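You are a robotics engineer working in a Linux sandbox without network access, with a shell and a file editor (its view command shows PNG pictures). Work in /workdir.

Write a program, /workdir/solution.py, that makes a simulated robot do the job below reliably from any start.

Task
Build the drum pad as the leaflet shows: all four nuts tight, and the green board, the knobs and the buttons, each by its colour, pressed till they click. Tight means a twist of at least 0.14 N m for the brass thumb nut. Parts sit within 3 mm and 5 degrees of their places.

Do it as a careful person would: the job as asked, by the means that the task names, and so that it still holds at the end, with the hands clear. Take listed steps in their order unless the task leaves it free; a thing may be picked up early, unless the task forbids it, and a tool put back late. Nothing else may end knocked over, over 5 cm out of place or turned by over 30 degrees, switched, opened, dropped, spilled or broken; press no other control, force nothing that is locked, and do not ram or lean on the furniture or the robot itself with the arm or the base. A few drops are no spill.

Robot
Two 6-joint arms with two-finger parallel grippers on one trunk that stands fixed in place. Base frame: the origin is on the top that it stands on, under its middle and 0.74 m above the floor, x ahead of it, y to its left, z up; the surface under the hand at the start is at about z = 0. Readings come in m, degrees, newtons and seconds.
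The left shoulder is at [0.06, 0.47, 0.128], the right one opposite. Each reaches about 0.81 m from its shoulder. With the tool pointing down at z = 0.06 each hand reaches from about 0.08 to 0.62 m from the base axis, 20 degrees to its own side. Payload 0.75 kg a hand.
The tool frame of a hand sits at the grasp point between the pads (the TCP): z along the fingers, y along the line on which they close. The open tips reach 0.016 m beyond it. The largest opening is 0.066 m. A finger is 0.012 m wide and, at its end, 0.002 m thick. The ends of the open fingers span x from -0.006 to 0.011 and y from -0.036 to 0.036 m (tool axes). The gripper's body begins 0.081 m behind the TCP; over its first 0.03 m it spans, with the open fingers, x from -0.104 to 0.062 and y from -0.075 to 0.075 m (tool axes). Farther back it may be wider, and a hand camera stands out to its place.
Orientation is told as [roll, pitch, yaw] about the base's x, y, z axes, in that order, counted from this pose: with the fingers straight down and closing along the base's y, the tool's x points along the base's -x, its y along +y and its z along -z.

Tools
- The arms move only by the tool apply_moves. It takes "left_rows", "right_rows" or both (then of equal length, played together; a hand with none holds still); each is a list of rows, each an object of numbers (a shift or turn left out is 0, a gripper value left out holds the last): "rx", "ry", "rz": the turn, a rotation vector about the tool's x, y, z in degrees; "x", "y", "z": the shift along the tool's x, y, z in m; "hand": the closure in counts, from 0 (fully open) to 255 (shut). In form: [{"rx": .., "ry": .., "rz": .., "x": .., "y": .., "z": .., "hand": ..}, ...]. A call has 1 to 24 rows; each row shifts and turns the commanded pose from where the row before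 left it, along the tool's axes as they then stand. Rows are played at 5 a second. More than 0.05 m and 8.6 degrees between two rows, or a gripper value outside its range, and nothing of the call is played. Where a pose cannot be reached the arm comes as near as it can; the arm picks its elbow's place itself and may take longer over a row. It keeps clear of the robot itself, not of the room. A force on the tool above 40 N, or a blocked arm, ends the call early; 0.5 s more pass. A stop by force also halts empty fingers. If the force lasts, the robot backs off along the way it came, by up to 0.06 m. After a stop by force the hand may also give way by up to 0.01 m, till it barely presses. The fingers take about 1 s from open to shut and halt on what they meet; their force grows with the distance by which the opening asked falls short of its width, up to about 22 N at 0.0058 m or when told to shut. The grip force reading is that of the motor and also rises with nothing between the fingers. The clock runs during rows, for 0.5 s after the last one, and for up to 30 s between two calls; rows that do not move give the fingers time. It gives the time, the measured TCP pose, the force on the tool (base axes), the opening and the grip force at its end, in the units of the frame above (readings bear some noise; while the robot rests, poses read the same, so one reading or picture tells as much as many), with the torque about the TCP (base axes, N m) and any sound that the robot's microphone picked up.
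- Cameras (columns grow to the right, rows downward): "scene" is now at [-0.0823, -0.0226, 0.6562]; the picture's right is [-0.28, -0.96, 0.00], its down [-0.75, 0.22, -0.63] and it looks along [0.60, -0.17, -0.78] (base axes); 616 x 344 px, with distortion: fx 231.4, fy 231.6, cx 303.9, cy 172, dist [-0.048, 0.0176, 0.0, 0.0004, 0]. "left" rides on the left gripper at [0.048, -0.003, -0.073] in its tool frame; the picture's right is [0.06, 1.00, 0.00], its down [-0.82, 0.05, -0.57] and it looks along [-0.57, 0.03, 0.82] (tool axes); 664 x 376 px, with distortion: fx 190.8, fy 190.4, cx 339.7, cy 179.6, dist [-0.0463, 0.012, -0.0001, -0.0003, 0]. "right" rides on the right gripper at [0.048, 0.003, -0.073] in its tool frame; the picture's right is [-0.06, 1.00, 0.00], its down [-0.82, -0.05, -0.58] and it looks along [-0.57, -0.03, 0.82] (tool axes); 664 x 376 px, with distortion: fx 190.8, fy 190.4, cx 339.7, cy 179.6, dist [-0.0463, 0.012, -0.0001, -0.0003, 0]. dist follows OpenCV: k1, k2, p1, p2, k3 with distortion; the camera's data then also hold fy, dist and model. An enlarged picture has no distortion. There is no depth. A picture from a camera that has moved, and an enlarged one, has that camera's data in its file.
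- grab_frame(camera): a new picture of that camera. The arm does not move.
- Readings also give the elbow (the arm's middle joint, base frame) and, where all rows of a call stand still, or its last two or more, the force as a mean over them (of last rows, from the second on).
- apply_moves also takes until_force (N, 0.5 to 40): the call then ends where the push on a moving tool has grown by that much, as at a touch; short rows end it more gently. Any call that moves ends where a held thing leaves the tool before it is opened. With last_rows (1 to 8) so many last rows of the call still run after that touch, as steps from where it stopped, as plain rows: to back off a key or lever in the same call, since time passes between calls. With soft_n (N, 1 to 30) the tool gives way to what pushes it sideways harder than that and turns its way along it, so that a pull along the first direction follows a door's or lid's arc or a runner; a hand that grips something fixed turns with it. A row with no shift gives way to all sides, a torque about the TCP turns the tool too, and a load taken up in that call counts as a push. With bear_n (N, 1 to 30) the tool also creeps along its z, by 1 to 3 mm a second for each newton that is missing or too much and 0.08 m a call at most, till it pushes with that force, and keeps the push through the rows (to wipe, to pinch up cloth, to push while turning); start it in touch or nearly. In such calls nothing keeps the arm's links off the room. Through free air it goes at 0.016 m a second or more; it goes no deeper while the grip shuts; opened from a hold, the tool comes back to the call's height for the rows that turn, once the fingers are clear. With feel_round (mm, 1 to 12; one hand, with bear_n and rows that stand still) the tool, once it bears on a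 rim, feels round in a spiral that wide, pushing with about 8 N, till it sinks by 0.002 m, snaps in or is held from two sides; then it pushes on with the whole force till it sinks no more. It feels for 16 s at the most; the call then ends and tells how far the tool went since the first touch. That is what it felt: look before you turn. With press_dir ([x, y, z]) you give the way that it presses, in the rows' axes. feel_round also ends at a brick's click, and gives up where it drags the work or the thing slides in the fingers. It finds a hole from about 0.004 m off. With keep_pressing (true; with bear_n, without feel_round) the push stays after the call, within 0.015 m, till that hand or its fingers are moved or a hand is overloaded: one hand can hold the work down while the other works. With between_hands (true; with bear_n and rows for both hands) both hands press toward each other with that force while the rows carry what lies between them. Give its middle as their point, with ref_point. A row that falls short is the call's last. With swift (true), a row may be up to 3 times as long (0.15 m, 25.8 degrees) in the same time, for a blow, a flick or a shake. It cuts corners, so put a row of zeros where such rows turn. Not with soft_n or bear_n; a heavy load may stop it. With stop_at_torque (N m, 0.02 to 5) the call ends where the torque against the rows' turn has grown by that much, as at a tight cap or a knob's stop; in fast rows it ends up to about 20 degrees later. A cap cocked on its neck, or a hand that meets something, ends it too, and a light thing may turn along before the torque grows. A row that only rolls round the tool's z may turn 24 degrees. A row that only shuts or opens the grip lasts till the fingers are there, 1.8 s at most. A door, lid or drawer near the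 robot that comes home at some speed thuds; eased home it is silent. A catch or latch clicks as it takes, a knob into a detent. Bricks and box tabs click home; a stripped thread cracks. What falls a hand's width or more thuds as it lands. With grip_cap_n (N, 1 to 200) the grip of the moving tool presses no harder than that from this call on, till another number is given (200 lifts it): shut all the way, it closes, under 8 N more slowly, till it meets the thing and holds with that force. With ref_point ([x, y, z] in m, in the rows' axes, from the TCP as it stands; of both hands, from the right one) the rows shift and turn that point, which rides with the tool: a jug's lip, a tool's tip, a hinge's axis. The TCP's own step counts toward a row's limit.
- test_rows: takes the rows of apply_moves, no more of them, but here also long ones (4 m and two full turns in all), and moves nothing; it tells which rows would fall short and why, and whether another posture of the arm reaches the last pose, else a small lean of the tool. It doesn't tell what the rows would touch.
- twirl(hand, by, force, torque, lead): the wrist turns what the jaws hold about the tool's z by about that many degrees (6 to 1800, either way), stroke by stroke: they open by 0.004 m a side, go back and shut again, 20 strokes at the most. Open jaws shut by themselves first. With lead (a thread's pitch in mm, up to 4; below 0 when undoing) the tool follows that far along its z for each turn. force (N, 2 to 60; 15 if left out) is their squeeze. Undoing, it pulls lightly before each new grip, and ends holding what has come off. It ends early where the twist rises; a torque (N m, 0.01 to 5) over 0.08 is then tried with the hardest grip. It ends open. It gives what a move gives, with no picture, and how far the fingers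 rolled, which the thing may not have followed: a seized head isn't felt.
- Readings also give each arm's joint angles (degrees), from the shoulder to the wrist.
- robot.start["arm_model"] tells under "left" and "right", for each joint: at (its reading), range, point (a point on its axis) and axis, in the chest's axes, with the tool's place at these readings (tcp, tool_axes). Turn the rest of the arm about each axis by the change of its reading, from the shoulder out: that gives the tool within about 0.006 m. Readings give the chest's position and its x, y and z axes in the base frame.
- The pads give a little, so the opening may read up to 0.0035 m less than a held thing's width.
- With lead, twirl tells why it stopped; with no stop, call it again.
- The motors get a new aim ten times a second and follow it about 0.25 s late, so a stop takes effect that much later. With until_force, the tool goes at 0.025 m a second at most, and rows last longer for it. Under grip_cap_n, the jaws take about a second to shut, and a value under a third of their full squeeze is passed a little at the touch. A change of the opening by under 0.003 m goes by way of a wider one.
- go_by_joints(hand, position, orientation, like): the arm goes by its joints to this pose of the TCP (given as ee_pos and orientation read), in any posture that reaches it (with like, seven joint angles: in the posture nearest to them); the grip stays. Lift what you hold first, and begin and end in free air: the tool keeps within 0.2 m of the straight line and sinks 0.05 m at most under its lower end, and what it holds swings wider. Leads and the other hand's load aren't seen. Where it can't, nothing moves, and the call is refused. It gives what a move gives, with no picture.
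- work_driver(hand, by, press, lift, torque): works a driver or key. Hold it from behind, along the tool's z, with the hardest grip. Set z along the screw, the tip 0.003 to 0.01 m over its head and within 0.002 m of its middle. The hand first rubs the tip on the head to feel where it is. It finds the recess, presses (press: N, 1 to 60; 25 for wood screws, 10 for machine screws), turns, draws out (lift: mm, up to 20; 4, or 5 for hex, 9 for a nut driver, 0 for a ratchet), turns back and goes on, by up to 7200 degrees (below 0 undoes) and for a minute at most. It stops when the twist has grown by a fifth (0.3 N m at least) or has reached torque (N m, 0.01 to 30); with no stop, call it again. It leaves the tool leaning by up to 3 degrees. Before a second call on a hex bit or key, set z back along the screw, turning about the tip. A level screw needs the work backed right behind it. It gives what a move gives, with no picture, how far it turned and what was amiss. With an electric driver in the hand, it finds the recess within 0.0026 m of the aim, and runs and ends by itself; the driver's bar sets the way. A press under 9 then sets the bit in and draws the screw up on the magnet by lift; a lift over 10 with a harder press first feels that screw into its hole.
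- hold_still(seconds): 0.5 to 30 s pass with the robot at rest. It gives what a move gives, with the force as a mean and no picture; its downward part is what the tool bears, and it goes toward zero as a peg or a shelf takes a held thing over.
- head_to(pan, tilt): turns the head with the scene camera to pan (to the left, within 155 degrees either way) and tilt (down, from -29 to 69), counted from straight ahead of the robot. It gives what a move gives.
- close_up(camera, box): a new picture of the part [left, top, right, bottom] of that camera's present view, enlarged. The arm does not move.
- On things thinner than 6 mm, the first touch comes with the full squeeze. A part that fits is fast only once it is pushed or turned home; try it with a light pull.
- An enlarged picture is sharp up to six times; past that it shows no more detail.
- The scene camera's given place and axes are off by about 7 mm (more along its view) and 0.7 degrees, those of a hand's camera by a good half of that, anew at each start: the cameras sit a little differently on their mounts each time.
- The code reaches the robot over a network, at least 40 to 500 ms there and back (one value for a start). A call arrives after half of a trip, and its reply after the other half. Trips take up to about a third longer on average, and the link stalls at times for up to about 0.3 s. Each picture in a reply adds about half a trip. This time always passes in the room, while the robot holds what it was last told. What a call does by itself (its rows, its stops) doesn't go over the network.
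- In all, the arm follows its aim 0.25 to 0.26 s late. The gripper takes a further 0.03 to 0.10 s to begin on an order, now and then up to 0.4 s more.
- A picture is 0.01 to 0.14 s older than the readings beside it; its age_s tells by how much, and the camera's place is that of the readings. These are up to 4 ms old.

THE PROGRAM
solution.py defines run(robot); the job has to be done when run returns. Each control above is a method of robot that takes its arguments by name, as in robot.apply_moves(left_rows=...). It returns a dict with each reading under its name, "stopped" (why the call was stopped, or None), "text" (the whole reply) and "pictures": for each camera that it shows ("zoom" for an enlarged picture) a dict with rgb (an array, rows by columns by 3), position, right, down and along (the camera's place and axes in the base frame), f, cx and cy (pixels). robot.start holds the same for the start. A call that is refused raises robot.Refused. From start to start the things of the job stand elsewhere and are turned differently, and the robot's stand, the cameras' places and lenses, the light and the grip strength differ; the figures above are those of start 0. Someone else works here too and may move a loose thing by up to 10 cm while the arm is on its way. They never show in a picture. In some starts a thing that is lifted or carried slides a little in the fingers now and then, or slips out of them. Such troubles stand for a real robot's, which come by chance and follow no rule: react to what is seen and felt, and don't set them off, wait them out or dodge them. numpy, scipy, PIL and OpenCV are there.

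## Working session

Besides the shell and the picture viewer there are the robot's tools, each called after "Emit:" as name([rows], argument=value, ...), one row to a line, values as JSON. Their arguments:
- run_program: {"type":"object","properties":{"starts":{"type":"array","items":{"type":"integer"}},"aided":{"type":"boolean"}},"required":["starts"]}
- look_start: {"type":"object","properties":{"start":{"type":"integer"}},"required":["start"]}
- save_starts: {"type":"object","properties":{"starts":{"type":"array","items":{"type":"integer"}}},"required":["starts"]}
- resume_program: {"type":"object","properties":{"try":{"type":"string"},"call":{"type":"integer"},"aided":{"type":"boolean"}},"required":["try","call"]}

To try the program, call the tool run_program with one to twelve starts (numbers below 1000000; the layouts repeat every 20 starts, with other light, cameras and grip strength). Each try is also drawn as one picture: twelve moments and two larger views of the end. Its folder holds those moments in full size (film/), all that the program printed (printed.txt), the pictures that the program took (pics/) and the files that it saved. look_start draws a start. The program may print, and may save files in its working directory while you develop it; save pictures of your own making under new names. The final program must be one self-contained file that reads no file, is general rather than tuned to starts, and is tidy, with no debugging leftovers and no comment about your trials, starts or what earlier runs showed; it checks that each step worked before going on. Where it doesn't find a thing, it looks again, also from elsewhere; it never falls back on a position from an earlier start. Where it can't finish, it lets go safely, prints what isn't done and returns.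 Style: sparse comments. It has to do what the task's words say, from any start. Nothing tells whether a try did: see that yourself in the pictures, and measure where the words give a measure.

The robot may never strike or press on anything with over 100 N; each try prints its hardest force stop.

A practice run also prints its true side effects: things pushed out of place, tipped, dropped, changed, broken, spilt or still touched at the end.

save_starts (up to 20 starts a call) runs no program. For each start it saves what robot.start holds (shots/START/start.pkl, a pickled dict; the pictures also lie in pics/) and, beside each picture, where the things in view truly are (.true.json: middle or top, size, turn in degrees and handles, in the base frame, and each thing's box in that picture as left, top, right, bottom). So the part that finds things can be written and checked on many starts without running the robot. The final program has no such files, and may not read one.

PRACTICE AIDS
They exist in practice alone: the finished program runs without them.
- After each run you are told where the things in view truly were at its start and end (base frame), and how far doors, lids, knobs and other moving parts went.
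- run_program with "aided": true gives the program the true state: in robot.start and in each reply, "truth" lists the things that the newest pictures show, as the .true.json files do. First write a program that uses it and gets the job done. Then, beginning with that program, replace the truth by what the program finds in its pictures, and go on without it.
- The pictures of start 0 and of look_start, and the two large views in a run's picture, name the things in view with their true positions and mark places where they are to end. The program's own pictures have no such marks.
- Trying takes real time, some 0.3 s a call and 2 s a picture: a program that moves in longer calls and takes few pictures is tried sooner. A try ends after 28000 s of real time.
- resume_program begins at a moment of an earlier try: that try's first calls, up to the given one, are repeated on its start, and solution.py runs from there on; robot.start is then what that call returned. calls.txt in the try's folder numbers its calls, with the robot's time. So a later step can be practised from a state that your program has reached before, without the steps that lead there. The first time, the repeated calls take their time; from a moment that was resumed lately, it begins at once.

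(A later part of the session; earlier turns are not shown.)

```bash
cd /workdir && cat src/d_kit.py src/e_parts.py src/f_bench.py src/c_kin.py
```

```text
# ---------------------------------------------------------------- the kit, in mm

MAT_TOP, CASE_FLOOR, CASE_TOP, LID_LEVEL, STUD_TOP, PLATE_THICK = 9.3, 20.3, 54.3, 54.9, 66.3, 3.0
MAT_HALF = (166.5, 336.6)
STUDS = [(65, -85), (-65, -85), (-65, 85), (65, 85)]
SHAFTS = [(36, 52), (36, -52)]
BUTTON_HOLES = [(x, y) for x in (-5, -47) for y in (44, 0, -44)]


def place(x, y, z, yaw=0.0):
    return frame(turn_z(yaw * DEG), np.array([x, y, z]) * MM)


def mat_shape():
    return oblong(0.3, 0, *MAT_HALF, 8.3, (0, -0.3, -1), step=8, trim=10)


def case_outside():
    e = oblong(0, 0, 79.6, 99.66, CASE_TOP, (0, 0.6, 1), step=4)
    for s in (1, -1):
        e += block(s * 75, 0, (4.7, 99.7), 9, CASE_TOP) + block(0, s * 95, (79.7, 4.7), 9, CASE_TOP)
        for t in (1, -1):
            e += block(s * 62.2, t * 82.2, (8, 8), 9, CASE_TOP)
    return e


def case_inside():
    e = oblong(0, 0, 70.2, 90.27, CASE_TOP, LIGHTER, out=-1, crease=True, trim=18, step=5)
    for s in (1, -1):
        e += oblong(36.1, s * 58, 13.2, 4.2, 27.15, LIGHTER)
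        for t in (1, -1):
            corner = (s * 54.2, t * 74.27, CASE_TOP)
            e += line((s * 54.2, t * 90.27, CASE_TOP), corner, EZ, -s * EX, LIGHTER, crease=True)
            e += line((s * 70.2, t * 74.27, CASE_TOP), corner, EZ, -t * EY, LIGHTER, crease=True)
    e += ring(-29.85, 40, 23.7, 26.25, LIGHTER, n=48) + ring(-29.85, 40, 21.38, 26.25, LIGHTER, out=-1, n=48)
    return e + oblong(-29.85, -37.9, 16.33, 27.23, 27.15, LIGHTER) + oblong(-29.85, -37.9, 14.2, 25.1, 27.15, LIGHTER, out=-1)


def battery_bay():
    return sum((block(-29.85 + s * 15.25, -37.9, (1.2, 27.2), 20, 27.3) + block(-29.85, -37.9 + s * 26.15, (16.3, 1.2), 20, 27.3)
                for s in (1, -1)), Edges())


def plate_shape():
    e = oblong(30, 0, 10.46, 25.44, 15.1, DARKER) + oblong(30, 0, 10.46, 25.44, PLATE_THICK, DARKER, up=-1)
    for z, up in ((PLATE_THICK, 1), (0, -1)):
        e += oblong(0, 0, 80, 100, z, LIGHTER, up=up, trim=6, step=4)
        for holes, radius, n in ((STUDS, 3.13, 12), (SHAFTS, 4.2, 12), (BUTTON_HOLES, 12.0, 28)):
            for x, y in holes:
                e += ring(x, y, radius, z, LIGHTER, up, -1, n)
    return e + block(30, 0, (10.46, 25.44), PLATE_THICK, 15.1)


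def finger_shape(width):
    """The outline of the finger ends as the hand's own camera sees it."""
    e, t = Edges(), np.linspace(0.06, 1, 14)[:, None]
    for s in (1, -1):
        y = s * width / 2 / MM
        for a, b, wall in (((9.0, y, 16), (15.3, y + s * 12.6, -14), s * EY),
                           ((8.7, y, 16), (-1.3, y, 16), EZ),
                           ((-1.6, y, 16), (-12.1, y + s * 2.9, -14), -EX)):
            a, b = np.array(a), np.array(b)
            e += Edges.of((a + t * (b - a)) * MM, unit(b - a), unit([48, 0, -89]), wall, DARKER, crease=True)
    return e


# ---------------------------------------------------------------- the loose parts, in mm

RED, GREEN, BLUE, YELLOW = (0, 1, 0.4), (-0.1, -1, 0.3), (-0.3, 0.2, -1), (0, -0.15, 1)
BRASS, PURPLE, DARK_PURPLE = (-0.35, 0, 1), (0, 1, -0.6), (-0.3, 1, -0.6)


def button_shape(tone):
    e = ring(0, 0, 10.2, 0, tone, up=-1, crease=True) + ring(0, 0, 11.8, 2.7, tone, up=-1) + flank(0, 0, 11.8, 3, 11.8, 15, tone, 7)
    e += ring(0, 0, 14.55, 16.1, tone, up=-1, crease=True) + flank(0, 0, 14.55, 17, 14.55, 22, tone, 3)
    e += ring(0, 0, 14.55, 22.85, tone) + ring(0, 0, 10.77, 24.3, DARKER, crease=True) + ring(0, 0, 10.25, 26.8, ANY)
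    return e + block(0, 0, (10.2,), 0, 26.8) + block(0, 0, (11.8,), 2.7, 16.5) + block(0, 0, (14.55,), 16.1, 22.85)


def nut_shape():
    e = ring(0, 0, 5.8, 0, BRASS, up=-1, crease=True, n=20) + flank(0, 0, 5.8, 0, 5.8, 4, BRASS, 3)
    e += ring(0, 0, 10.66, 4.45, BRASS, up=-1, crease=True) + flank(0, 0, 10.66, 5, 10.66, 12, BRASS, 5)
    e += ring(0, 0, 10.66, 12.2, BRASS) + ring(0, 0, 10.15, 13, ANY, crease=True)
    e += ring(0, 0, 3.38, 13, LIGHTER, out=-1, crease=True) + ring(0, 0, 2.8, 0, LIGHTER, -1, -1, crease=True)
    return e + block(0, 0, (5.8,), 0, 13) + block(0, 0, (10.66,), 4.45, 12.2)


def knob_shape():
    e = ring(0, 0, 10.46, 0, DARKER, up=-1) + flank(0, 0, 10.5, 0, 10.5, 16, DARKER, 8)
    return e + ring(0, 0, 9.23, 16.56, LIGHTER, crease=True) + block(0, 0, (10.4,), 0, 15) + block(0, 0, (9.2,), 0, 16.5)


def speaker_shape():
    e = ring(0, 0, 19.9, 0, ANY, up=-1, n=40, weight=0.3) + ring(0, 0, 20, 2.6, ANY, n=40, crease=True)
    e += ring(0, 0, 11, 6.5, DARKER, up=-1) + flank(0, 0, 11, 7, 11, 15, DARKER)
    e += ring(0, 0, 11, 14.9, LIGHTER, up=-1) + ring(0, 0, 11, 15.6, ANY)
    return e + block(0, 0, (10.9,), 0, 15.5) + block(0, 0, (19.9,), 0, 2.4)


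def battery_shape():
    e = block(0, 0, (12.6, 23.6), 0.3, 16.1)
    for s in (1, -1):
        e += line((-12.6, s * 12.5, 16.5), (12.6, s * 12.5, 16.5), EZ, -s * EY, DARK_PURPLE, crease=True)
        for t in (1, -1):
            z = 8.25 + t * 7.9
            e += line((-12.6, s * 23.65, z), (12.6, s * 23.65, z), t * EZ, s * EY, PURPLE)
            e += line((s * 12.8, -12, z), (s * 12.8, 12, z), t * EZ, s * EX, ANY)
            e += line((t * 13.1, s * 12.5, 0), (t * 13.1, s * 12.5, 16.5), t * EX, -s * EY, DARK_PURPLE, crease=True)
            e += line((t * 12.65, s * 23.65, 0), (t * 12.65, s * 23.65, 16.5), t * EX, s * EY, PURPLE)
            for end in (1, -1):
                e += line((s * 12.65, end * 12.5, z), (s * 12.65, end * 24, z), t * EZ, s * EX, PURPLE)
    return e


def board_shape():
    e = oblong(0, 0, 16.05, 66.1, 1.5, GREEN, trim=3) + oblong(0, 0, 16.05, 66.1, 0, GREEN, up=-1, trim=3)
    for s in (1, -1):
        e += ring(0, s * 31, 2.64, 1.5, ANY, out=-1, n=12) + cuboid(0, s * 52.1, 6.35, 6.4, 1.5, 8.8, ANY)
        e += flank(0, s * 52.1, 3, 16, 3, 41, ANY, 8) + ring(0, s * 52.1, 2.1, 42.6, ANY, n=10, crease=True)
        e += block(0, s * 52.1, (3,), 9, 42.6)
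    return e + cuboid(0, 0, 9.84, 16.85, 1.5, 14.2, ANY) + block(0, 0, (16, 66), 0, 1.5)


def tinted(first, last, chroma):
    """A test for Lab colours with a hue from first to last degrees and at least that chroma."""
    def test(lab):
        hue = np.degrees(np.arctan2(lab[..., 2], lab[..., 1]))
        return ((hue - first) % 360 < last - first) & (np.hypot(lab[..., 1], lab[..., 2]) > chroma)
    return test


def grey(lab):
    return np.clip((24 - np.hypot(lab[..., 1], lab[..., 2])) / 20, 0, 1)


class Kind:
    """A kind of part, with its origin in the middle of its underside.

    grips lists the width between the fingers, the hand's turn about the part (None: any) and the point held.
    cues lists the tones (None: its colour) and radii of the spots by which it stands out.
    colour tests its pixels, and coloured is the share of them that should pass.
    rests lists the tilts at which it lies still; folds is how many turns of it look alike (0: all).
    A part that is hued is fitted to the edges of its own colour alone.
    """

    def __init__(self, name, count, shape, height, grips, cues, colour, coloured=0.75, rests=(0,), folds=0, hued=False, slab=Edges()):
        self.name, self.count, self.rests, self.folds = name, count, rests, folds
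        self.shape, self.plain, self.blocks = shape, shape if hued else shape.plain(), shape.blocks + slab.blocks
        self.grips = [(width * MM, turn, np.array(point) * MM) for width, turn, point in grips]
        self.cues, self.colour, self.coloured, self.middle = cues, colour, coloured, EZ * height / 2 * MM
        rim = np.array([heading(a) for a in np.arange(12) * 30 * DEG])
        box = np.array([(x, y, 0) for x in (-1, 0, 1) for y in np.linspace(-1, 1, 5)])
        self.hulls = [np.vstack([apply(B, (rim * half[0] if len(half) == 2 else box * half) + s * half[-1] * EZ)
                                 for s in (1, -1)]) for B, half in self.blocks]
        self.corners = np.vstack(self.hulls + [2 * self.middle])
        self.radius = np.linalg.norm(self.corners - self.middle, axis=1).max()
        self.grain = np.sqrt(self.radius / 0.012) * 0.5 * MM

    def height(self, R):
        """How high its middle is when it lies on something, turned by R."""
        return -((self.corners - self.middle) @ R[2]).min()

    def at(self, R, middle):
        return frame(R, middle - R @ self.middle)

    def attitudes(self, tilts):
        """Rotations with these tilts, so closely spaced that a fit can start from one of them."""
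        for tilt in np.array(tilts) * DEG:
            span = 2 * np.pi / (self.folds or 1)
            n = int(span * (1 if self.folds else 0.7 * np.sin(tilt)) * self.radius / (5 * self.grain)) + 1
            yield from (turn_z(span * k / n) @ turn_y(tilt) for k in range(n))


def button_kind(name, count, tone, *hues):
    return Kind(name + " button", count, button_shape(tone), 28, [(29, None, (0, 0, 21))], [(None, 13), (tone, 13)], tinted(*hues),
                rests=(0, 78, 180))


YELLOW_BUTTON, GREEN_BUTTON = button_kind("yellow", 2, YELLOW, 62, 110, 11), button_kind("green", 1, GREEN, 115, 185, 14)
RED_BUTTON, BLUE_BUTTON = button_kind("red", 2, RED, 0, 50, 22), button_kind("blue", 1, BLUE, 262, 293, 15)
NUT = Kind("nut", 4, nut_shape(), 13, [(22, None, (0, 0, 8.5))], [(BRASS, 9), (DARKER, 2.7)], tinted(50, 115, 5), rests=(0, 90, 180))
KNOB = Kind("knob", 2, knob_shape(), 17, [(21, None, (0, 0, 10))], [(None, 10), (DARKER, 9), (BLUE, 10)], grey, 0.55, (0, 90, 180))
SPEAKER = Kind("speaker", 1, speaker_shape(), 16, [(22, None, (0, 0, 12.5)), (40, None, (0, 0, 2))],
               [(None, 17), (DARKER, 8), (BLUE, 17)], grey, 0.45, (0, 124, 180))
BATTERY = Kind("battery", 1, battery_shape(), 16.5, [(26, 90, (0, 0, 13.5)), (48, 0, (0, 0, 13.5))], [(None, 27)],
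               tinted(288, 350, 10), 0.38, (0, 90), 2, hued=True)
BOARD = Kind("board", 1, board_shape(), 43, [(20, 90, (0, 0, 9.5)), (34, 0, (0, 0, 9.5))], [(None, 55)],
             tinted(115, 185, 12), 0.42, folds=2)
PLATE = Kind("plate", 1, plate_shape(), 15, [(21, 90, (30, 0, 10.5))], [(None, 80), (DARKER, 20)], grey, 0.45,
             folds=1, slab=block(0, 0, (80, 100), 0, PLATE_THICK))
KINDS = [PLATE, BOARD, GREEN_BUTTON, RED_BUTTON, BLUE_BUTTON, BATTERY, SPEAKER, YELLOW_BUTTON, KNOB, NUT]


class Part:
    """merit tells how well it explained its picture. in_hand is its pose in the tool's frame while it is held."""

    def __init__(self, kind, pose, merit=0.0):
        self.kind, self.pose, self.merit = kind, pose, merit
        self.in_hand, self.examined, self.placed, self.failures = None, False, False, 0

    @property
    def middle(self):
        return apply(self.pose, self.kind.middle)

    @property
    def tilt(self):
        return angle_between(self.pose[:3, 2], EZ)

    def blocks(self):
        return [(self.pose @ B, half) for B, half in self.kind.blocks]

    def overlaps(self, other):
        inside = min(distance(self.blocks(), other.middle), distance(other.blocks(), self.middle))
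        return inside < 0.005 or norm(self.middle - other.middle) < 0.015


# ---------------------------------------------------------------- what stands on the bench

class Trouble(Exception):
    """A step didn't work out."""


def distance(blocks, X):
    """How far each point is from the nearest of the boxes and drums; negative inside."""
    nearest = np.full(X.shape[:-1], 1.0)
    for B, half in blocks:
        a = (X - B[:3, 3]) @ B[:3, :3]
        if len(half) == 2:
            a = np.stack([np.hypot(a[..., 0], a[..., 1]), a[..., 2]], -1)
        d = np.abs(a) - half
        nearest = np.minimum(nearest, np.linalg.norm(np.maximum(d, 0), axis=-1) + np.minimum(d.max(-1), 0))
    return nearest


def within(blocks, X, margin):
    """Those of the blocks that may come within a margin of the points."""
    apart = spatial.distance.cdist([B[:3, 3] for B, _ in blocks], X.reshape(-1, 3)).min(1)
    return [b for b, d in zip(blocks, apart) if d < b[1].sum() + margin]


@cache
def hand_points(width):
    """Points on the fingers, the gripper's body and its camera, and the extra berth that each needs."""
    points = [(x, s * (width / 2 / MM + thick), 16 - t, 0.05 * t) for t in (0, 6, 13, 21, 31, 45, 62, 80)
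              for x in (-2 - 0.35 * t, 3.7, 9.5 + 0.2 * t) for s in (1, -1) for thick in (0, 2 + 0.4 * t)]
    points += [(x, y, z, 8) for x in np.linspace(-104, 62, 6) for y in np.linspace(-75, 75, 5) for z in (-81, -135)
               if z == -81 or abs(y) == 75 or x in (-104, 62)]
    points += [(x, y, -62, 6) for x in (36, 64) for y in (-22, 22)] + [(0, 0, -200, 60)]
    points = np.array(points) * MM
    return points[:, :3], points[:, 3]


class Bench:
    """The landmarks, the fixed obstacles and the parts. base, case and lid are the poses of the robot,
    the case and the fitted plate. blanks are parts that weren't there at a close look."""

    def __init__(self, shoulders):
        self.shoulders = shoulders
        self.stand = block(0, 0, (30,), 0, 500).at(frame(turn_y(-11 * DEG))) + block(0, 0, (58,), 0, 25)
        for x, y, _ in np.array(shoulders) / MM:
            self.stand += block(x, y, (104,), 0, 14) + block(x, y, (66,), 0, 150)
        self.base, self.case, self.lid, self.parts = np.eye(4), np.eye(4), None, []
        self.clutter, self.sounds, self.blanks = np.zeros((0, 3)), [], []
        self.arrange()
        self.floors, self.walls = self.floors[:1], self.stand.blocks

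    def arrange(self):
        """Takes up new poses of the robot, the case or the plate."""
        leaflet = block(0, 0, (8, 213), 0, 305).at(frame(turn_y(29 * DEG), (0.2, 0, 0)))
        floors = block(0, 0, (2000, 2000), -500, 0.15) + block(0, 0, np.add(MAT_HALF, 4), -50, MAT_TOP + 0.15)
        floors += block(0, 0, (80, 100), 0, CASE_FLOOR + 0.15).at(self.case)
        case, lid = case_outside().at(self.case), Edges()
        if self.lid is None:
            self.work = case + case_inside().at(self.case)
        else:
            self.work, lid = Edges(blocks=case.blocks) + PLATE.shape.at(self.lid), Edges(blocks=PLATE.blocks).at(self.lid)
        studs = sum((block(x, y, (2.6,), 0, STUD_TOP) for x, y in STUDS), Edges()).at(self.case)
        self.landmarks = mat_shape() + self.work
        self.floors, self.walls = (floors + lid).blocks, (self.stand.at(self.base) + leaflet + case + studs + lid).blocks

    def move_case(self, change):
        self.case, self.lid = change @ self.case, None if self.lid is None else change @ self.lid
        for part in self.parts:
            if part.placed:
                part.pose = change @ part.pose
        self.arrange()

    def level(self, point):
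        """The height of what lies under a point."""
        return max(B[2, 3] + half[2] for B, half in self.floors if (np.abs(apply(inv(B), point))[:2] < half[:2]).all())

    def loose(self, kind=None):
        return [part for part in self.parts if not part.placed and part.in_hand is None and kind in (None, part.kind)]

    def forget(self, part):
        self.parts = [other for other in self.parts if other is not part]

    def in_reach(self, point):
        return min(norm((apply(self.base, shoulder) - point)[:2]) for shoulder in self.shoulders) < 0.72 and point[0] < 0.33

    def take_in(self, seen):
        """Adds parts that were just seen, and drops the records that they outdate."""
        stale = [old for old in self.loose() if not any(old.overlaps(part) for part in seen)]
        self.parts = [old for old in self.parts if old in stale or old not in self.loose()] + seen
        for kind in {part.kind for part in seen}:
            apart = {old: min(norm(old.middle - part.middle) for part in seen if part.kind is kind) for old in stale if old.kind is kind}
            surplus = sum(part.kind is kind for part in self.parts) - kind.count
            for old in sorted(apart, key=apart.get)[:max(surplus, 0)]:
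                self.forget(old)

    def listen(self, reply):
        for row in reply["text"].splitlines():
            if row.startswith("heard:"):
                self.sounds += [sound.strip() for sound in row[6:].split(",")]
        return reply

    def part_blocks(self, without=()):
        return [b for part in self.parts if part not in without for b in part.blocks()]

    def obstacles(self, *without):
        return self.floors + self.walls + self.part_blocks(without)

    def sight(self):
        return self.landmarks + Edges(blocks=self.part_blocks())


# ---------------------------------------------------------------- an arm's kinematics

def turn_z(a):
    c, s = np.cos(a), np.sin(a)
    return np.array([[c, -s, 0], [s, c, 0], [0, 0, 1]])


def turn_y(a):
    c, s = np.cos(a), np.sin(a)
    return np.array([[c, 0, s], [0, 1, 0], [-s, 0, c]])


class Linkage:
    """Angles are waist, shoulder from upright, elbow from straight, forearm roll, wrist pitch, tool roll."""

    LOW = np.array([-170, -80, 9, -100, -95, -168]) * DEG
    HIGH = np.array([170, 78, 155, 100, 123, 168]) * DEG

    def __init__(self, start, side):
        model = start["arm_model"][side]
        chest = frame(np.array(start["chest axes"]).T, start["chest position"])
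        points = apply(chest, model["point"])
        self.shoulder, elbow, wrist = points[1], points[3], points[5]
        self.upper, self.fore = norm(elbow - self.shoulder), norm(wrist - elbow)
        self.first_pose = chest @ frame(square(np.array(model["tool_axes"]).T), model["tcp"])
        self.hand = EZ * norm(self.first_pose[:3, 3] - wrist)

    def chain(self, q):
        R1 = turn_z(q[0])
        elbow = self.shoulder + self.upper * (R1 @ turn_y(q[1]))[:, 2]
        R3 = R1 @ turn_y(q[1] + q[2])
        wrist = elbow + self.fore * R3[:, 2]
        R4 = R3 @ turn_z(q[3])
        R = R4 @ turn_y(q[4]) @ turn_z(q[5])
        axes = np.array([EZ, R1[:, 1], R1[:, 1], R3[:, 2], R4[:, 1], R[:, 2]])
        return frame(R, wrist + R @ self.hand), axes, np.array([self.shoulder, self.shoulder, elbow, wrist, wrist, wrist])

    def pose(self, q):
        return self.chain(q)[0]

    def jacobian(self, q, point=(0, 0, 0)):
        T, axes, origins = self.chain(q)
        return np.vstack([np.cross(axes, apply(T, point) - origins).T, axes.T])

    def angles(self, T):
        """The elbow-up angles for a tool pose; out of reach the elbow's is zero."""
        w = apply(T, -self.hand) - self.shoulder
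        a, b = self.upper, self.fore
        q3 = np.arccos(np.clip((w @ w - a * a - b * b) / (2 * a * b), -1, 1))
        q2 = np.arctan2(np.hypot(w[0], w[1]), w[2]) - np.arctan2(b * np.sin(q3), a + b * np.cos(q3))
        q1 = np.arctan2(w[1], w[0])
        M = (turn_z(q1) @ turn_y(q2 + q3)).T @ T[:3, :3]
        q4 = wrap(np.arctan2(M[1, 2], M[0, 2]), np.pi)
        M = turn_z(q4).T @ M
        return np.array([q1, q2, q3, q4, np.arctan2(M[0, 2], M[2, 2]), np.arctan2(M[1, 0], M[1, 1])])
```

```bash
cd /workdir && cat dbg.py; cat tmp/s.sh; cat tmp/res.py; ls tmp runs | head -150 | tr '\n' ' '; df -h /workdir | tail -1
```

```text
import pickle as _pk, time as _tm, os as _os
np.set_printoptions(precision=2, suppress=True, linewidth=200)
U6 = np.r_[[MM] * 3, [DEG] * 3]
class _D: c = None; back = None; t = 0.0; n = 0; truth = {}; log = None; txt = None; robot = None; echo = False
def _fmt(v):
    if isinstance(v, (float, np.floating)): return '%.2f' % v
    if isinstance(v, np.ndarray): return '[' + ' '.join('%.1f' % x for x in v.ravel()) + ']'
    return str(v)
def say(*a):
    s = '%d %.0f ' % (_D.n, _D.t) + ' '.join(map(_fmt, a))
    if _D.txt: _D.txt.write(s + '\n'); _D.txt.flush()
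    elif _D.echo: print(s)
def note(*a):
    if _D.log: _pk.dump((_D.n,) + a, _D.log); _D.log.flush()
def extra(r):
    return ' | '.join(l for l in r['text'].splitlines() if not l.startswith(('t:', 'left_', 'right_', 'chest', 'head pan')) and 'joints allow' not in l)
def note_picture(pic, arm=None, found=None):
    pic.n = _D.n
    note('pic', dict(cam=pic.cam, side=arm and arm.side, q=arm and arm.q, mount=arm and arm.mount, width=arm and arm.width,
                     hidden=None if pic.hidden is None else cv2.imencode('.png', pic.hidden.astype(np.uint8))[1],
                     found=found and (found.pose, found.info, found.share, found.count), error=arm and arm.error, base=arm and arm.bench.base))
def note_move(arm, reply): note('move', dict(side=arm.side, command=arm.command, q=arm.q, tracked=arm.tracked, force=arm.force, pose=arm.pose))
def note_follow(arm, last): note('follow', dict(side=arm.side, goal=last, way=arm.way, qc=arm.link.angles(arm.command), q=arm.q, tracked=arm.tracked, held=arm.held and arm.held.kind.name))
class Spy:
    def __init__(s, robot):
        s._r, s.start, s.Refused = robot, robot.start, robot.Refused
        _D.log, _D.txt, _D.robot = open('log.pkl', 'wb'), open('say.txt', 'w'), s
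        _D.truth = robot.start.get('truth')
        if robot.start.get('t', 1) > 0:
            path = open('/workdir/tmp/resume%s' % _os.getcwd().split('start')[-1].split('_')[0]).read()
            _D.back = open(path, 'rb'); s.start, _D.n, _D.t = _pk.load(_D.back)
        note('start', s.start)
        pl = [t['centre'] for t in s.start.get('truth') or [] if t['name'] == 'top plate']
        if pl: _D.c = np.array([pl[0][0], pl[0][1] - .232, 0])
    def __getattr__(s, name):
        f = getattr(s._r, name)
        def g(**k):
            _D.n += 1
            r = f(**k)
            _D.t = r.get('t', _D.t)
            if r.get('truth'): _D.truth = r['truth']
            note('call', name, k, {a: b for a, b in r.items() if a != 'pictures'})
            if 't' in r and extra(r): say('   >', name, extra(r)[:400])
            return r
        return g

_NAMES = {'block battery': BATTERY, 'small loudspeaker': SPEAKER, 'top plate': PLATE, 'encoder board': BOARD, 'brass thumb nut': NUT, 'yellow arcade button': YELLOW_BUTTON,
          'green arcade button': GREEN_BUTTON, 'red arcade button': RED_BUTTON, 'blue arcade button': BLUE_BUTTON, 'encoder knob': KNOB}
def _near(kind, p):
    ts = [t for t in _D.truth or [] if _NAMES.get(t['name']) is kind]
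    return min(ts, key=lambda t: norm(t['centre'] - _D.c - p)) if ts and _D.c is not None else None
def versus(part, pic):
    note('part', dict(kind=part.kind.name, pose=part.pose, pic=pic.n))
    t = _near(part.kind, part.middle)
    return '' if t is None else 'ERR%s tilt %d/%d foot %.0f' % (_fmt((part.middle - t['centre'] + _D.c) / MM), part.tilt / DEG, t['tilt'], t['foot_top_z'][0] / MM)
def nut_truth(stud):
    t = _near(NUT, stud + EZ * .066)
    return '' if t is None else 'TRUE%s yaw %d tilt %d' % (_fmt((t['centre'] - _D.c) / MM), t['yaw'], t['tilt'])
def _table():
    g = {k: v for k, v in globals().items() if isinstance(v, (type, Kind))}
    g.update({'seat%d' % k: v for k, v in enumerate(SEATS)}); g['robot'] = _D.robot
    return g
def checkpoint(job, label):
    say('=====', label)
    if not _D.log: return
    ids = {id(v): k for k, v in _table().items()}
    for part in job.bench.parts + job.bench.blanks + list(job.filled.values()): part.patch = part.rivals = None
    if job.head.whole: job.head.whole._lab = None
    class P(_pk.Pickler):
        def persistent_id(s, o): return ids.get(id(o))
    with open('check_%d.pkl' % _D.n, 'wb') as f:
        _pk.dump((_D.robot.start, _D.n, _D.t), f); P(f).dump(job)
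    if _D.t > 2000 or _os.path.exists('/workdir/tmp/until') and label.startswith(open('/workdir/tmp/until').read().strip()): raise _D.robot.Refused('until')
def resumed(job, robot):
    if not _D.back: return job
    class U(_pk.Unpickler):
        def persistent_load(s, k): return _table()[k]
    old = U(_D.back).load()
    for new, was in zip([job, job.bench, job.head] + job.arms, [old, old.bench, old.head] + old.arms):
        for k, v in new.__dict__.items(): was.__dict__.setdefault(k, v)
    return old
def _guard(f):
    def g(*a, **k):
        try: return f(*a, **k)
        except (Trouble, _D.robot.Refused): raise
        except Exception:
            import traceback; say('CRASH', traceback.format_exc()); raise Trouble('crash')
    return g
Job.fill, Job.recover = _guard(Job.fill), _guard(Job.recover)
#!/bin/sh
# s.sh RUN_START from to [width]
awk -v a=$2 -v b=$3 '$1>=a && $1<=b' /workdir/runs/$(echo $1 | sed 's/_/_start/')/say.txt | grep -v "stops so far: [0-9]*$" | sed 's/np.float64//g' | cut -c1-${4:-150}
"""python3 tmp/res.py RUN CALL"""
import sys,glob
run,n=sys.argv[1],int(sys.argv[2])
n=max(k for k in (int(f.split('check_')[1][:-4]) for f in glob.glob(f'/workdir/runs/{run}/check_*.pkl')) if k<=n)
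open('/workdir/tmp/resume'+run.split('start')[1],'w').write(f'/workdir/runs/{run}/check_{n}.pkl');print(run,n)
runs: 002_start0 003_start0 004_start1 004_start17 004_start18 004_start6 005_start19 005_start20 005_start21 006_start18 007_start18 008_start17 009_start12 009_start16 009_start18 009_start5 009_start6 009_start9 010_start14 010_start4 011_start14 012_start14 013_start14 014_start14 015_start14 016_start14 017_start14 018_start4 019_start40 019_start41 019_start42 019_start43 019_start44 019_start47 019_start48 019_start50 019_start51 019_start53 019_start55 019_start59 020_start55 020_start60 020_start61 020_start62 020_start63 020_start65 020_start67 020_start69 021_start55 021_start80 021_start81 021_start82 021_start83 021_start84 021_start86 021_start87 021_start88 021_start90 021_start91 021_start94  tmp: D.json F0.pkl F1.pkl F10.pkl F11.pkl F12.pkl F13.pkl F14.pkl F15.pkl F16.pkl F17.pkl F2.pkl F3.pkl F4.pkl F5.pkl F6.pkl F7.pkl F8.pkl F9.pkl R.pkl __pycache__ a.png an.py an2.py an3.py an4.py arm.pkl b.png ba.py c1.py c2.py cases.py col.py d1.py d2.py d3.py d4.py d5.py d6.py data.py ed.py fing.py kin.py l.py leaf.py mock.py mock.txt mock2.txt model.py p1.py p2.py parts.py q.py res.py s.sh s1.py s2.py s3.py s4.py shapes.py slack.py studs.py t1.py v.py w.py /dev/vda        252G  5.5G   76G   7% /
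```

```bash
cd /workdir && for r in 80 81 82 83 84 86 87 88 90 91 94 55; do echo "--- $r"; grep -E "TROUBLE|CRASH|twists|pop|STOPPED.*(force|block)" runs/021_start$r/say.txt | cut -c1-150; done
```

```text
--- 80
331 410 TROUBLE the fingers missed the nut
379 458 twists [26.5 11.8 20.4 21.3 22.7 7.2 16.1 22.1] 0.08
484 615 twists [22.4 31.8 18.3 12.0 5.0 33.9 23.5 10.5] -0.40
592 763 twists [22.0 26.0 19.8 5.6 0.7 23.9 18.9 8.4] -0.19
653 852 TROUBLE the nut isn't on its stud
739 952 twists [-0.3 0.5 4.0 3.0 19.1 26.1 29.0 18.9 18.0 2.0 32.0 20.9] 0.21
--- 81
275 402 twists [19.2 16.5 5.8 20.0 22.7 16.3 6.1 17.0] 0.08
308 445 TROUBLE the front left nut isn't in its place
340 486 TROUBLE the front left nut isn't in its place
373 527 TROUBLE the front left nut isn't in its place
403 561 TROUBLE the front left nut isn't in its place
416 576 TROUBLE the nut can't be reached
429 590 TROUBLE the nut can't be reached
442 605 TROUBLE the nut can't be reached
--- 82
310 452 twists [0.3 7.1 5.2 2.4 -1.6 -2.7 1.8 3.7 28.3 26.9 20.9 10.5] -0.05
439 640 twists [3.9 4.0 5.1 -1.9 34.0 28.9 20.9 12.5 14.7 33.9 25.8 13.6] -0.14
567 837 twists [-0.4 -0.5 4.9 5.1 13.7 20.1 26.5 39.8 35.0 22.6 7.1 29.0] 0.19
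737 1092 twists [5.7 1.3 1.6 2.4 2.9 4.1 2.7 6.1 2.9 3.1 2.1 1.5 10.3 27.7 35.5 24.5 12.6 24.6 28.0 15.7] 1.03
--- 83
311 447 twists [5.0 1.0 6.1 2.1 0.7 2.2 1.5 2.3 22.4 24.3 17.5 18.5 20.5 28.5 14.6 10.0] 0.28
419 615 twists [16.1 27.8 16.0 6.0 10.7 32.0 22.8 14.7] 0.17
427 628 TROUBLE the nut can't be reached
464 675 TROUBLE the front right nut isn't in its place
497 721 TROUBLE the front right nut isn't in its place
601 850 TROUBLE the front right nut isn't in its place
641 918 TROUBLE no nut was found
675 967 TROUBLE no nut was found
709 1016 TROUBLE no nut was found
--- 84
261 450 twists [1.2 3.6 4.1 3.0 17.2 20.3 28.3 27.2 26.7 17.6 7.4 28.1] 0.05
389 673 twists [4.1 7.0 1.8 6.0 3.4 -0.6 4.5 5.6 23.6 26.9 14.6 7.3 11.9 27.4 22.1 6.1] -0.28
491 860 twists [19.9 22.9 28.9 25.6 25.5 12.8 18.0 28.1] -0.35
596 1056 twists [19.2 29.1 31.5 16.8 15.6 10.3 30.1 21.4] 0.51
--- 86
290 381 twists [1.9 6.9 5.2 4.2 17.2 11.7 22.0 25.5 26.5 19.1 10.5 24.5] 0.54
416 558 twists [-1.9 0.3 2.9 9.8 4.4 4.6 8.1 1.9 4.2 5.3 1.4 5.9 24.7 21.0 9.1 22.0] -0.17
504 652 TROUBLE the front right nut doesn't go in
644 847 twists [20.7 24.7 26.2 17.4 13.9 13.9 24.2 17.9] 0.17
747 999 TROUBLE the nut isn't on its stud
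812 1082 twists [19.5 11.9 21.3 21.9 19.7 10.5 17.8 24.2] 0.40
--- 87
299 455 twists [-1.6 0.1 4.9 8.4 7.2 10.4 14.2 20.7 15.6 10.9 5.6 18.0 18.1 14.3 7.0 16.6] -0.26
442 668 twists [6.7 3.2 0.4 4.2 15.0 17.0 11.0 9.3 13.1 19.1 9.3 6.2 5.8 16.1 9.9 2.5 11.9 25.7 11.9 25.3] -0.48
583 891 twists [6.4 5.1 1.6 -0.3 9.4 13.1 5.9 17.2 16.8 20.7 14.9 5.7 7.6 18.5 15.6 8.7 7.8 22.1 24.0 22.3] -0.08
726 1123 twists [2.2 0.5 1.8 0.9 10.8 22.2 15.1 13.1 2.5 14.2 19.6 10.8 13.3 18.7 17.8 28.0] 0.19
--- 88
236 362 twists [9.5 8.8 10.0 19.4 18.5 22.9 13.0 5.4] 0.06
335 522 twists [26.3 22.2 14.8 2.0 11.1 29.8 14.3 3.5] -0.19
423 631 TROUBLE the front right nut doesn't go in
555 832 twists [18.1 13.3 19.2 26.6 27.6 16.4 10.5 24.0] 0.35
751 1118 twists [6.7 7.4 5.8 3.6 3.3 2.0 -0.2 -0.8 0.7 0.9 1.3 1.4 7.1 13.8 25.6 8.7 15.6 11.7 27.7 16.7 15.2 4.1 27.8 21.3] 0.21
--- 90
204 338 TROUBLE the fingers missed the nut
230 388 STOPPED stopped in row 10 (left hand): the arm was blocked (hand on something outside); the commanded pose is now the measured one stops so fa
230 388 TROUBLE the left arm met something
269 450 STOPPED stopped in row 12 (left hand): the arm was blocked (hand on something outside); the commanded pose is now the measured one stops so fa
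269 450 TROUBLE the left arm met something
319 524 TROUBLE the fingers missed the nut
329 533 TROUBLE the nut is out of reach
336 533 TROUBLE the nut is out of reach
343 533 TROUBLE the nut is out of reach
--- 91
326 419 twists [-0.7 4.1 4.7 2.8 4.7 6.2 3.4 8.7 7.8 2.8 4.6 7.9 4.0 4.3 9.2 1.6 1.3 2.3 4.1 6.3 17.4 34.7 15.2 17.8 22.3 20.7 16.9 17.1] 0.01
446 592 twists [2.1 5.3 4.6 4.6 14.9 29.1 35.7 24.5 19.1 11.8 35.3 26.3] -0.00
597 793 twists [-0.9 4.2 5.1 2.9 0.2 6.3 8.0 14.5 22.7 22.2 10.0 28.5] 0.06
703 949 twists [33.4 23.0 15.2 31.1 32.3 25.1 11.1 31.1] 0.48
961 1262    > apply_moves heard: snap, pop
--- 94
259 360 twists [1.4 4.3 1.5 3.3 20.9 11.9 24.5 37.2 35.8 20.1 8.2 31.9] 0.01
375 528 twists [1.7 0.9 1.2 2.2 22.2 29.0 28.5 18.2 15.3 8.3 28.7 25.6] -0.20
507 716 twists [2.2 3.1 4.9 -0.1 14.6 20.4 32.2 27.4 28.0 15.8 11.5 27.6] -0.45
713 982 twists [5.7 -1.5 3.3 4.3 -1.2 4.1 1.1 2.8 3.0 0.2 4.5 4.5 25.2 12.5 15.4 26.3 23.6 16.1 6.8 30.4] -0.16
--- 55
364 483 twists [4.4 6.5 6.9 3.5 1.8 2.0 4.9 4.7 0.6 -0.4 4.8 4.4 6.6 18.1 20.2 16.8 5.8 7.0 18.0 15.4 5.6 10.0 21.6 16.8] 0.02
484 655 twists [18.8 7.8 18.6 19.5 21.0 9.1 12.4 22.4] -0.39
604 833 twists [22.6 16.2 7.0 21.4 21.0 14.2 7.2 23.3] 0.24
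717 995 TROUBLE the nut isn't on its stud
771 1068 twists [19.8 18.9 16.6 6.7 11.6 22.2 17.4 5.0] 0.17
1085 1480 TROUBLE the left knob doesn't go in
1195 1608 TROUBLE the left knob doesn't go in
```

```bash
cd /workdir && tmp/s.sh 021_55 690 730 170; cat tmp/w.py tmp/c1.py tmp/c2.py
```

```text
692 963    > apply_moves stopped in row 13 (right hand): the torque grew by the amount asked; the commanded pose is now the measured one
692 963 STOPPED stopped in row 13 (right hand): the torque grew by the amount asked; the commanded pose is now the measured one stopped in row 13 (right hand): the torque
692 963   turn 315.39 twist -0.054 20.40 [-0.6 -0.8 7.6] 106.90 TRUE[65.0 -85.0 67.0] yaw -131 tilt 0
696 967 nut 0.59 [64.6 -84.8 60.6] 0.14 ERR[-0.4 0.1 0.1] tilt 0/0 foot 60
697 969   creep [-1.4 1.8 0.9] miss [1.0 0.6 1.5]
698 970   creep [-1.0 -0.6 -1.5] miss [-0.2 -0.6 -1.8]
699 971   creep [0.2 0.6 1.8] miss [0.2 0.0 0.6]
702 974   turn 9.00 twist 0.090 21.20 [3.8 -0.1 10.1] -51.12 TRUE[65.0 -85.0 67.0] yaw -140 tilt 0
703 975   turn 9.00 twist 0.094 21.00 [3.7 -0.3 10.0] -42.00 TRUE[65.0 -85.0 67.0] yaw -150 tilt 0
704 976   turn 9.00 twist 0.090 21.00 [3.7 -0.4 9.9] -33.00 TRUE[65.0 -85.0 67.0] yaw -159 tilt 0
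705 977   turn 9.00 twist 0.079 21.00 [3.8 -0.2 9.6] -23.95 TRUE[65.0 -85.0 67.0] yaw -168 tilt 0
708 980 nut 0.65 [65.1 -85.4 60.3] 0.05 ERR[0.0 -0.4 -0.2] tilt 0/0 foot 60
709 981   creep [-0.9 -2.1 1.2] miss [-0.1 1.2 -1.2]
710 982   creep [0.1 -1.2 1.2] miss [-1.0 -0.2 0.3]
711 984   creep [1.0 0.2 -0.3] miss [1.0 0.6 -0.1]
714 990   turn 315.84 twist 0.094 20.40 [-0.5 -0.1 8.6] 157.18 TRUE[65.0 -85.0 66.0] yaw -120 tilt 0
717 995 nut 0.19 [58.9 -97.0 67.6] 0.08 ERR[16.9 3.0 8.1] tilt 0/0 foot 59
717 995 TROUBLE the nut isn't on its stud
717 995 ===== back right nut 1
722 1006 case 0.86 [-9.2 -7.6 0.0 0.0 -0.0 -8.1]
728 1006 note
728 1006 ===== placed back right nut
"""python3 tmp/w.py cols scale RUN:n,n RUN:n  -> pictures with fitted parts"""
import sys;sys.path.insert(0,'/workdir')
from dev import *
ims=[]
for a in sys.argv[3:]:
    run,ns=a.split(':');L=Log(run.replace('_','_start'));P={v['pic']:v for n,v in L.of('part')}
    for n in map(int,ns.split(',')):
        p=L.pic(n);p.rgb=(255*(p.rgb/255.)**.75).astype(np.uint8);v=P.get(n)
        im=draw(p,[k for k in KINDS if k.name==v['kind']][0].shape,inv(p.cam)@v['pose'],1) if v else Image.fromarray(p.rgb)
        ims.append(label(im,'%s %d'%(run,n)))
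mont(ims,'/workdir/tmp/a.png',int(sys.argv[1]),float(sys.argv[2]))
import sys;sys.path.insert(0,'/workdir')
from dev import *
def moves(run):
    L=Log(run)
    class R:start=L.start;Refused=KeyError
    J=Job(R);A={a.side:a for a in J.arms};last={}
    for n,m in L.of('move'):
        a=A[m['side']];q=m['q'];qc=a.link.angles(m['command']);mid,half=a.slack(q)
        p=last.get(m['side']);last[m['side']]=(q,qc)
        if p is not None:yield n,m['side'],q,(q-p[0])/DEG,(qc-p[1])/DEG,(qc-q-mid)/DEG,half/DEG,len(L.calls[n][1].get(m['side']+'_rows',[]))
if __name__=='__main__':
  for n,s,q,dq,dc,lead,half,k in moves(sys.argv[1]):
    if int(sys.argv[2])<=n<=int(sys.argv[3]):print(n,s[0],'%2d'%k,' | '.join('%6.2f %6.2f %5.2f'%(dc[j],dq[j],lead[j]) for j in (0,1,2,4)),'half %.2f'%half[1],(q[1:3]/DEG).round())
"""when did the plate move"""
import sys;sys.path.insert(0,'/workdir')
from dev import *
import re
for r in sorted(glob.glob('/workdir/runs/'+sys.argv[1])):
    L=Log(os.path.basename(r));lab={}
    for l in open(r+'/say.txt'):
        m=re.match(r'(\d+) \d+ ===== (.*)',l)
        if m:lab[int(m[1])]=m[2]
    on=[n for n,v in lab.items() if v=='placed top plate'];last=None;out={}
    if not on:on=[0]
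    for n,(name,k,rep) in L.calls.items():
        if n<on[0]:continue
        t=[t for t in rep.get('truth') or [] if t['name']=='top plate']
        if not t:continue
        p=np.r_[np.array(t[0]['centre'][:2])/MM,t[0]['yaw']]
        if last is not None and np.abs(p-last).sum()>1.5:
            rows=k.get('left_rows') or k.get('right_rows') or [];rz=sum(x.get('rz',0) for x in rows)
            what='close' if rows and rows[0].get('hand')==255 else 'open' if rows and 'hand' in rows[0] else 'stroke' if rz>50 else 'back' if rz<-20 else 'tug' if rz>8 else name[:5]
            out.setdefault(lab[max(m for m in lab if m<n)].replace('placed ','')[:11],[]).append('%d %s %s'%(n,what,','.join('%d'%round(v) for v in p-last)))
            last=p
        if last is None:last=p
    print(r[-2:],' || '.join(k+': '+'; '.join(v[:9]) for k,v in out.items()))
```

```bash
cd /workdir && python3 tmp/c2.py '021*'; python3 tmp/w.py 3 0.7 021_55:708,717 021_94:594,602,619 021_90:200 && python3 tmp/c1.py 021_start55 705 717
```

```text
55 top plate 0: 133 apply -2,-233,0; 136 apply 1,-2,0; 138 apply 0,3,0; 144 apply 1,1,1; 145 apply 1,-1,0; 147 apply -2,-1,-1; 149 apply 2,-1,0; 157 apply -2,2,0; 159 apply -1,1,0 || back left n: 256 back 2,1,0; 261 stroke -1,-1,0; 296 back 1,1,0; 304 open 0,-2,0; 311 close 0,2,0; 314 tug -1,-1,0; 317 open 1,1,0 || back right : 716 back -11,-7,-8
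80 top plate 0: 176 apply -1,-234,0; 181 apply 1,3,0; 182 apply 1,-1,0; 187 apply 0,-2,1; 192 apply -1,1,-1; 194 apply -1,1,0; 196 apply 1,-1,0; 201 apply 0,1,1; 203 apply 0,-1,-1 || back left n: 241 stroke 1,0,-1; 242 open -1,1,0; 263 back -1,-2,0; 278 stroke 1,2,-1; 279 open 1,0,1; 280 back 0,-2,0; 294 close -2,0,0; 296 stroke 1,1,-1; 298 back 1,-1,1 || back right : 652 back -9,-6,-7
81 top plate 0: 135 apply -1,-1,0; 137 apply 1,-232,0; 140 apply -1,1,0; 143 apply 2,0,0; 145 apply 1,-2,1; 147 apply -2,1,0; 150 apply 1,1,0; 153 apply 0,-2,-1; 154 apply 0,2,0 || back left n: 231 stroke -2,-1,0; 233 back 2,2,0
82 top plate 0: 131 apply -2,0,0; 133 apply 4,-231,0; 136 apply -3,-1,0; 138 apply 1,-1,0; 142 apply 1,1,0; 143 apply 0,-1,1; 144 apply -1,1,0; 148 apply 1,-1,0; 154 apply -1,0,-1 || back left n: 253 stroke -1,-1,0; 255 back 1,1,0 || back right : 619 back -1,-2,-1; 642 apply -2,-1,-1; 643 apply -2,-1,-1; 658 back -1,-1,-1; 661 apply -2,-1,-1; 721 tug -1,0,-1
83 top plate 0: 121 apply -1,-233,0; 127 apply 1,1,0; 128 apply 1,-1,0; 130 apply 1,0,1; 131 apply 1,-1,-1; 132 apply -1,1,0; 133 apply -1,1,1; 137 apply -1,-1,0; 139 apply 1,0,-1 || back left n: 205 back 1,1,-1; 231 open 0,-2,0; 244 back 0,2,0; 249 close -1,-1,0; 252 open 1,-1,0; 266 back 0,2,0; 282 stroke -2,-2,0
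84 top plate 0: 120 apply -1,1,0; 122 apply -1,-233,0; 127 apply 2,0,0; 129 apply 0,-2,0; 130 apply 0,3,0; 131 apply 1,-1,0; 132 apply -1,-1,0 || back left n: 175 back 1,2,0; 206 open 0,-2,0; 207 go_by -1,1,0; 208 back 1,-1,0; 218 back 0,2,0; 233 stroke -2,-2,0
86 top plate 0: 132 apply -1,1,0; 134 apply 2,-233,0; 137 apply -1,1,0; 140 apply 1,-2,0; 141 apply -1,1,0; 149 apply 1,-1,0 || back left n: 240 back 0,2,0; 245 stroke -2,-2,0; 247 back 2,2,0; 254 stroke -2,-2,0; 256 back 2,2,0; 262 stroke -1,-2,0 || back right : 708 back -2,-1,-2; 711 apply -2,-1,-1; 740 apply -3,-2,-1; 746 back -9,-3,-6; 778 back -5,-2,-3
87 top plate 0: 134 apply 1,-233,0; 139 apply -1,1,0; 142 apply 2,-2,0; 145 apply -2,3,0; 147 apply 1,-2,0; 156 apply -1,1,0; 162 apply 1,-1,0 || back left n: 224 back 0,2,0; 247 stroke -1,-1,0 || back right : 634 back -3,-2,-3; 660 apply -1,-1,-1; 661 apply -2,-1,-1; 683 apply -4,-1,-2
88 top plate 0: 122 apply -2,0,0; 124 apply 1,-231,0; 130 apply 1,-1,0; 134 apply 1,-1,0 || back left n: 210 stroke -1,0,-1 || back right : 652 apply -4,-2,-2; 683 back -1,0,-1; 686 apply -2,-2,-1
90 top plate 0: 111 apply -2,1,0; 113 apply 0,-234,0; 118 apply 3,1,0; 119 apply 1,-1,0; 122 apply -2,1,0; 125 apply -1,1,0; 127 apply 2,-2,0; 132 apply -1,1,0; 136 apply 1,-1,0 || back left n: 199 back 1,-3,-2; 201 apply 3,-3,-2; 204 close 1,-1,-1; 224 stroke 0,2,0; 226 back 0,-5,-2; 250 stroke 1,1,0; 251 open -1,0,1; 257 apply 1,1,0; 265 back 1,-3,-2
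91 top plate 0: 132 apply -2,-232,0; 135 apply 2,0,0; 141 apply -1,1,0; 143 apply 1,-1,0; 147 open -1,-1,0 || back left n: 182 stroke 1,1,1; 183 open 1,-1,-1; 204 back 0,2,0; 211 open -1,-2,0; 212 back 1,2,0; 217 stroke -2,-2,0; 219 back 2,2,0; 227 open 0,-2,0; 228 back 0,2,0
94 top plate 0: 119 apply -1,-1,0; 121 apply 1,-231,0; 131 apply -1,1,0; 132 apply 2,-1,0; 136 apply -1,0,1 || back left n: 196 stroke 0,-1,-1 || back right : 601 back -1,-1,-1; 618 back -1,-1,-1; 621 apply -3,-1,-2; 640 apply -2,-1,-1; 641 apply -2,-1,-1
705 r  1   0.00  -0.05  0.18 |   0.00  -0.00  0.65 |   0.00   0.05  0.34 |   0.00  -0.16  0.21 half 0.80 [61. 28.]
706 r  1   0.00   0.00  0.18 |   0.00   0.18  0.47 |   0.00  -0.01  0.35 |   0.00   0.63 -0.43 half 0.79 [62. 28.]
707 r  6   0.00  -0.18  0.36 |   0.00  -0.07  0.54 |   0.00   0.12  0.23 |   0.00  -0.45  0.02 half 0.80 [62. 28.]
709 r  3  -0.55   0.07 -0.26 |  -0.16   0.02  0.36 |  -0.79  -0.03 -0.53 |   0.97   0.40  0.59 half 0.79 [62. 28.]
710 r  3   0.21  -0.03 -0.01 |  -0.23  -0.06  0.18 |  -0.23  -0.17 -0.59 |   0.45   0.64  0.40 half 0.79 [62. 28.]
711 r  3  -0.28  -0.09 -0.20 |   0.16   0.16  0.19 |   0.31  -0.23 -0.05 |  -0.46  -0.33  0.27 half 0.79 [62. 27.]
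712 r  1   0.00   0.07 -0.28 |   0.00  -0.14  0.32 |   0.00   0.26 -0.31 |   0.00   0.00  0.27 half 0.79 [62. 28.]
713 r  1   0.29   0.01  0.01 |   0.35  -0.16  0.83 |   0.39   0.30 -0.22 |   0.12  -0.23  0.62 half 0.79 [61. 28.]
714 r 14   0.00  -0.02  0.03 |   0.00   0.64  0.19 |   0.00  -1.05  0.82 |   0.00   0.72 -0.10 half 0.80 [62. 27.]
715 r  1   0.00   0.09 -0.07 |   0.00  -0.04  0.23 |   0.00   0.17  0.65 |   0.00   0.05 -0.15 half 0.79 [62. 27.]
716 r 14   0.00  -0.05 -0.02 |   0.00  -0.13  0.36 |   0.00   0.21  0.44 |   0.00  -0.16  0.01 half 0.79 [62. 27.]
```

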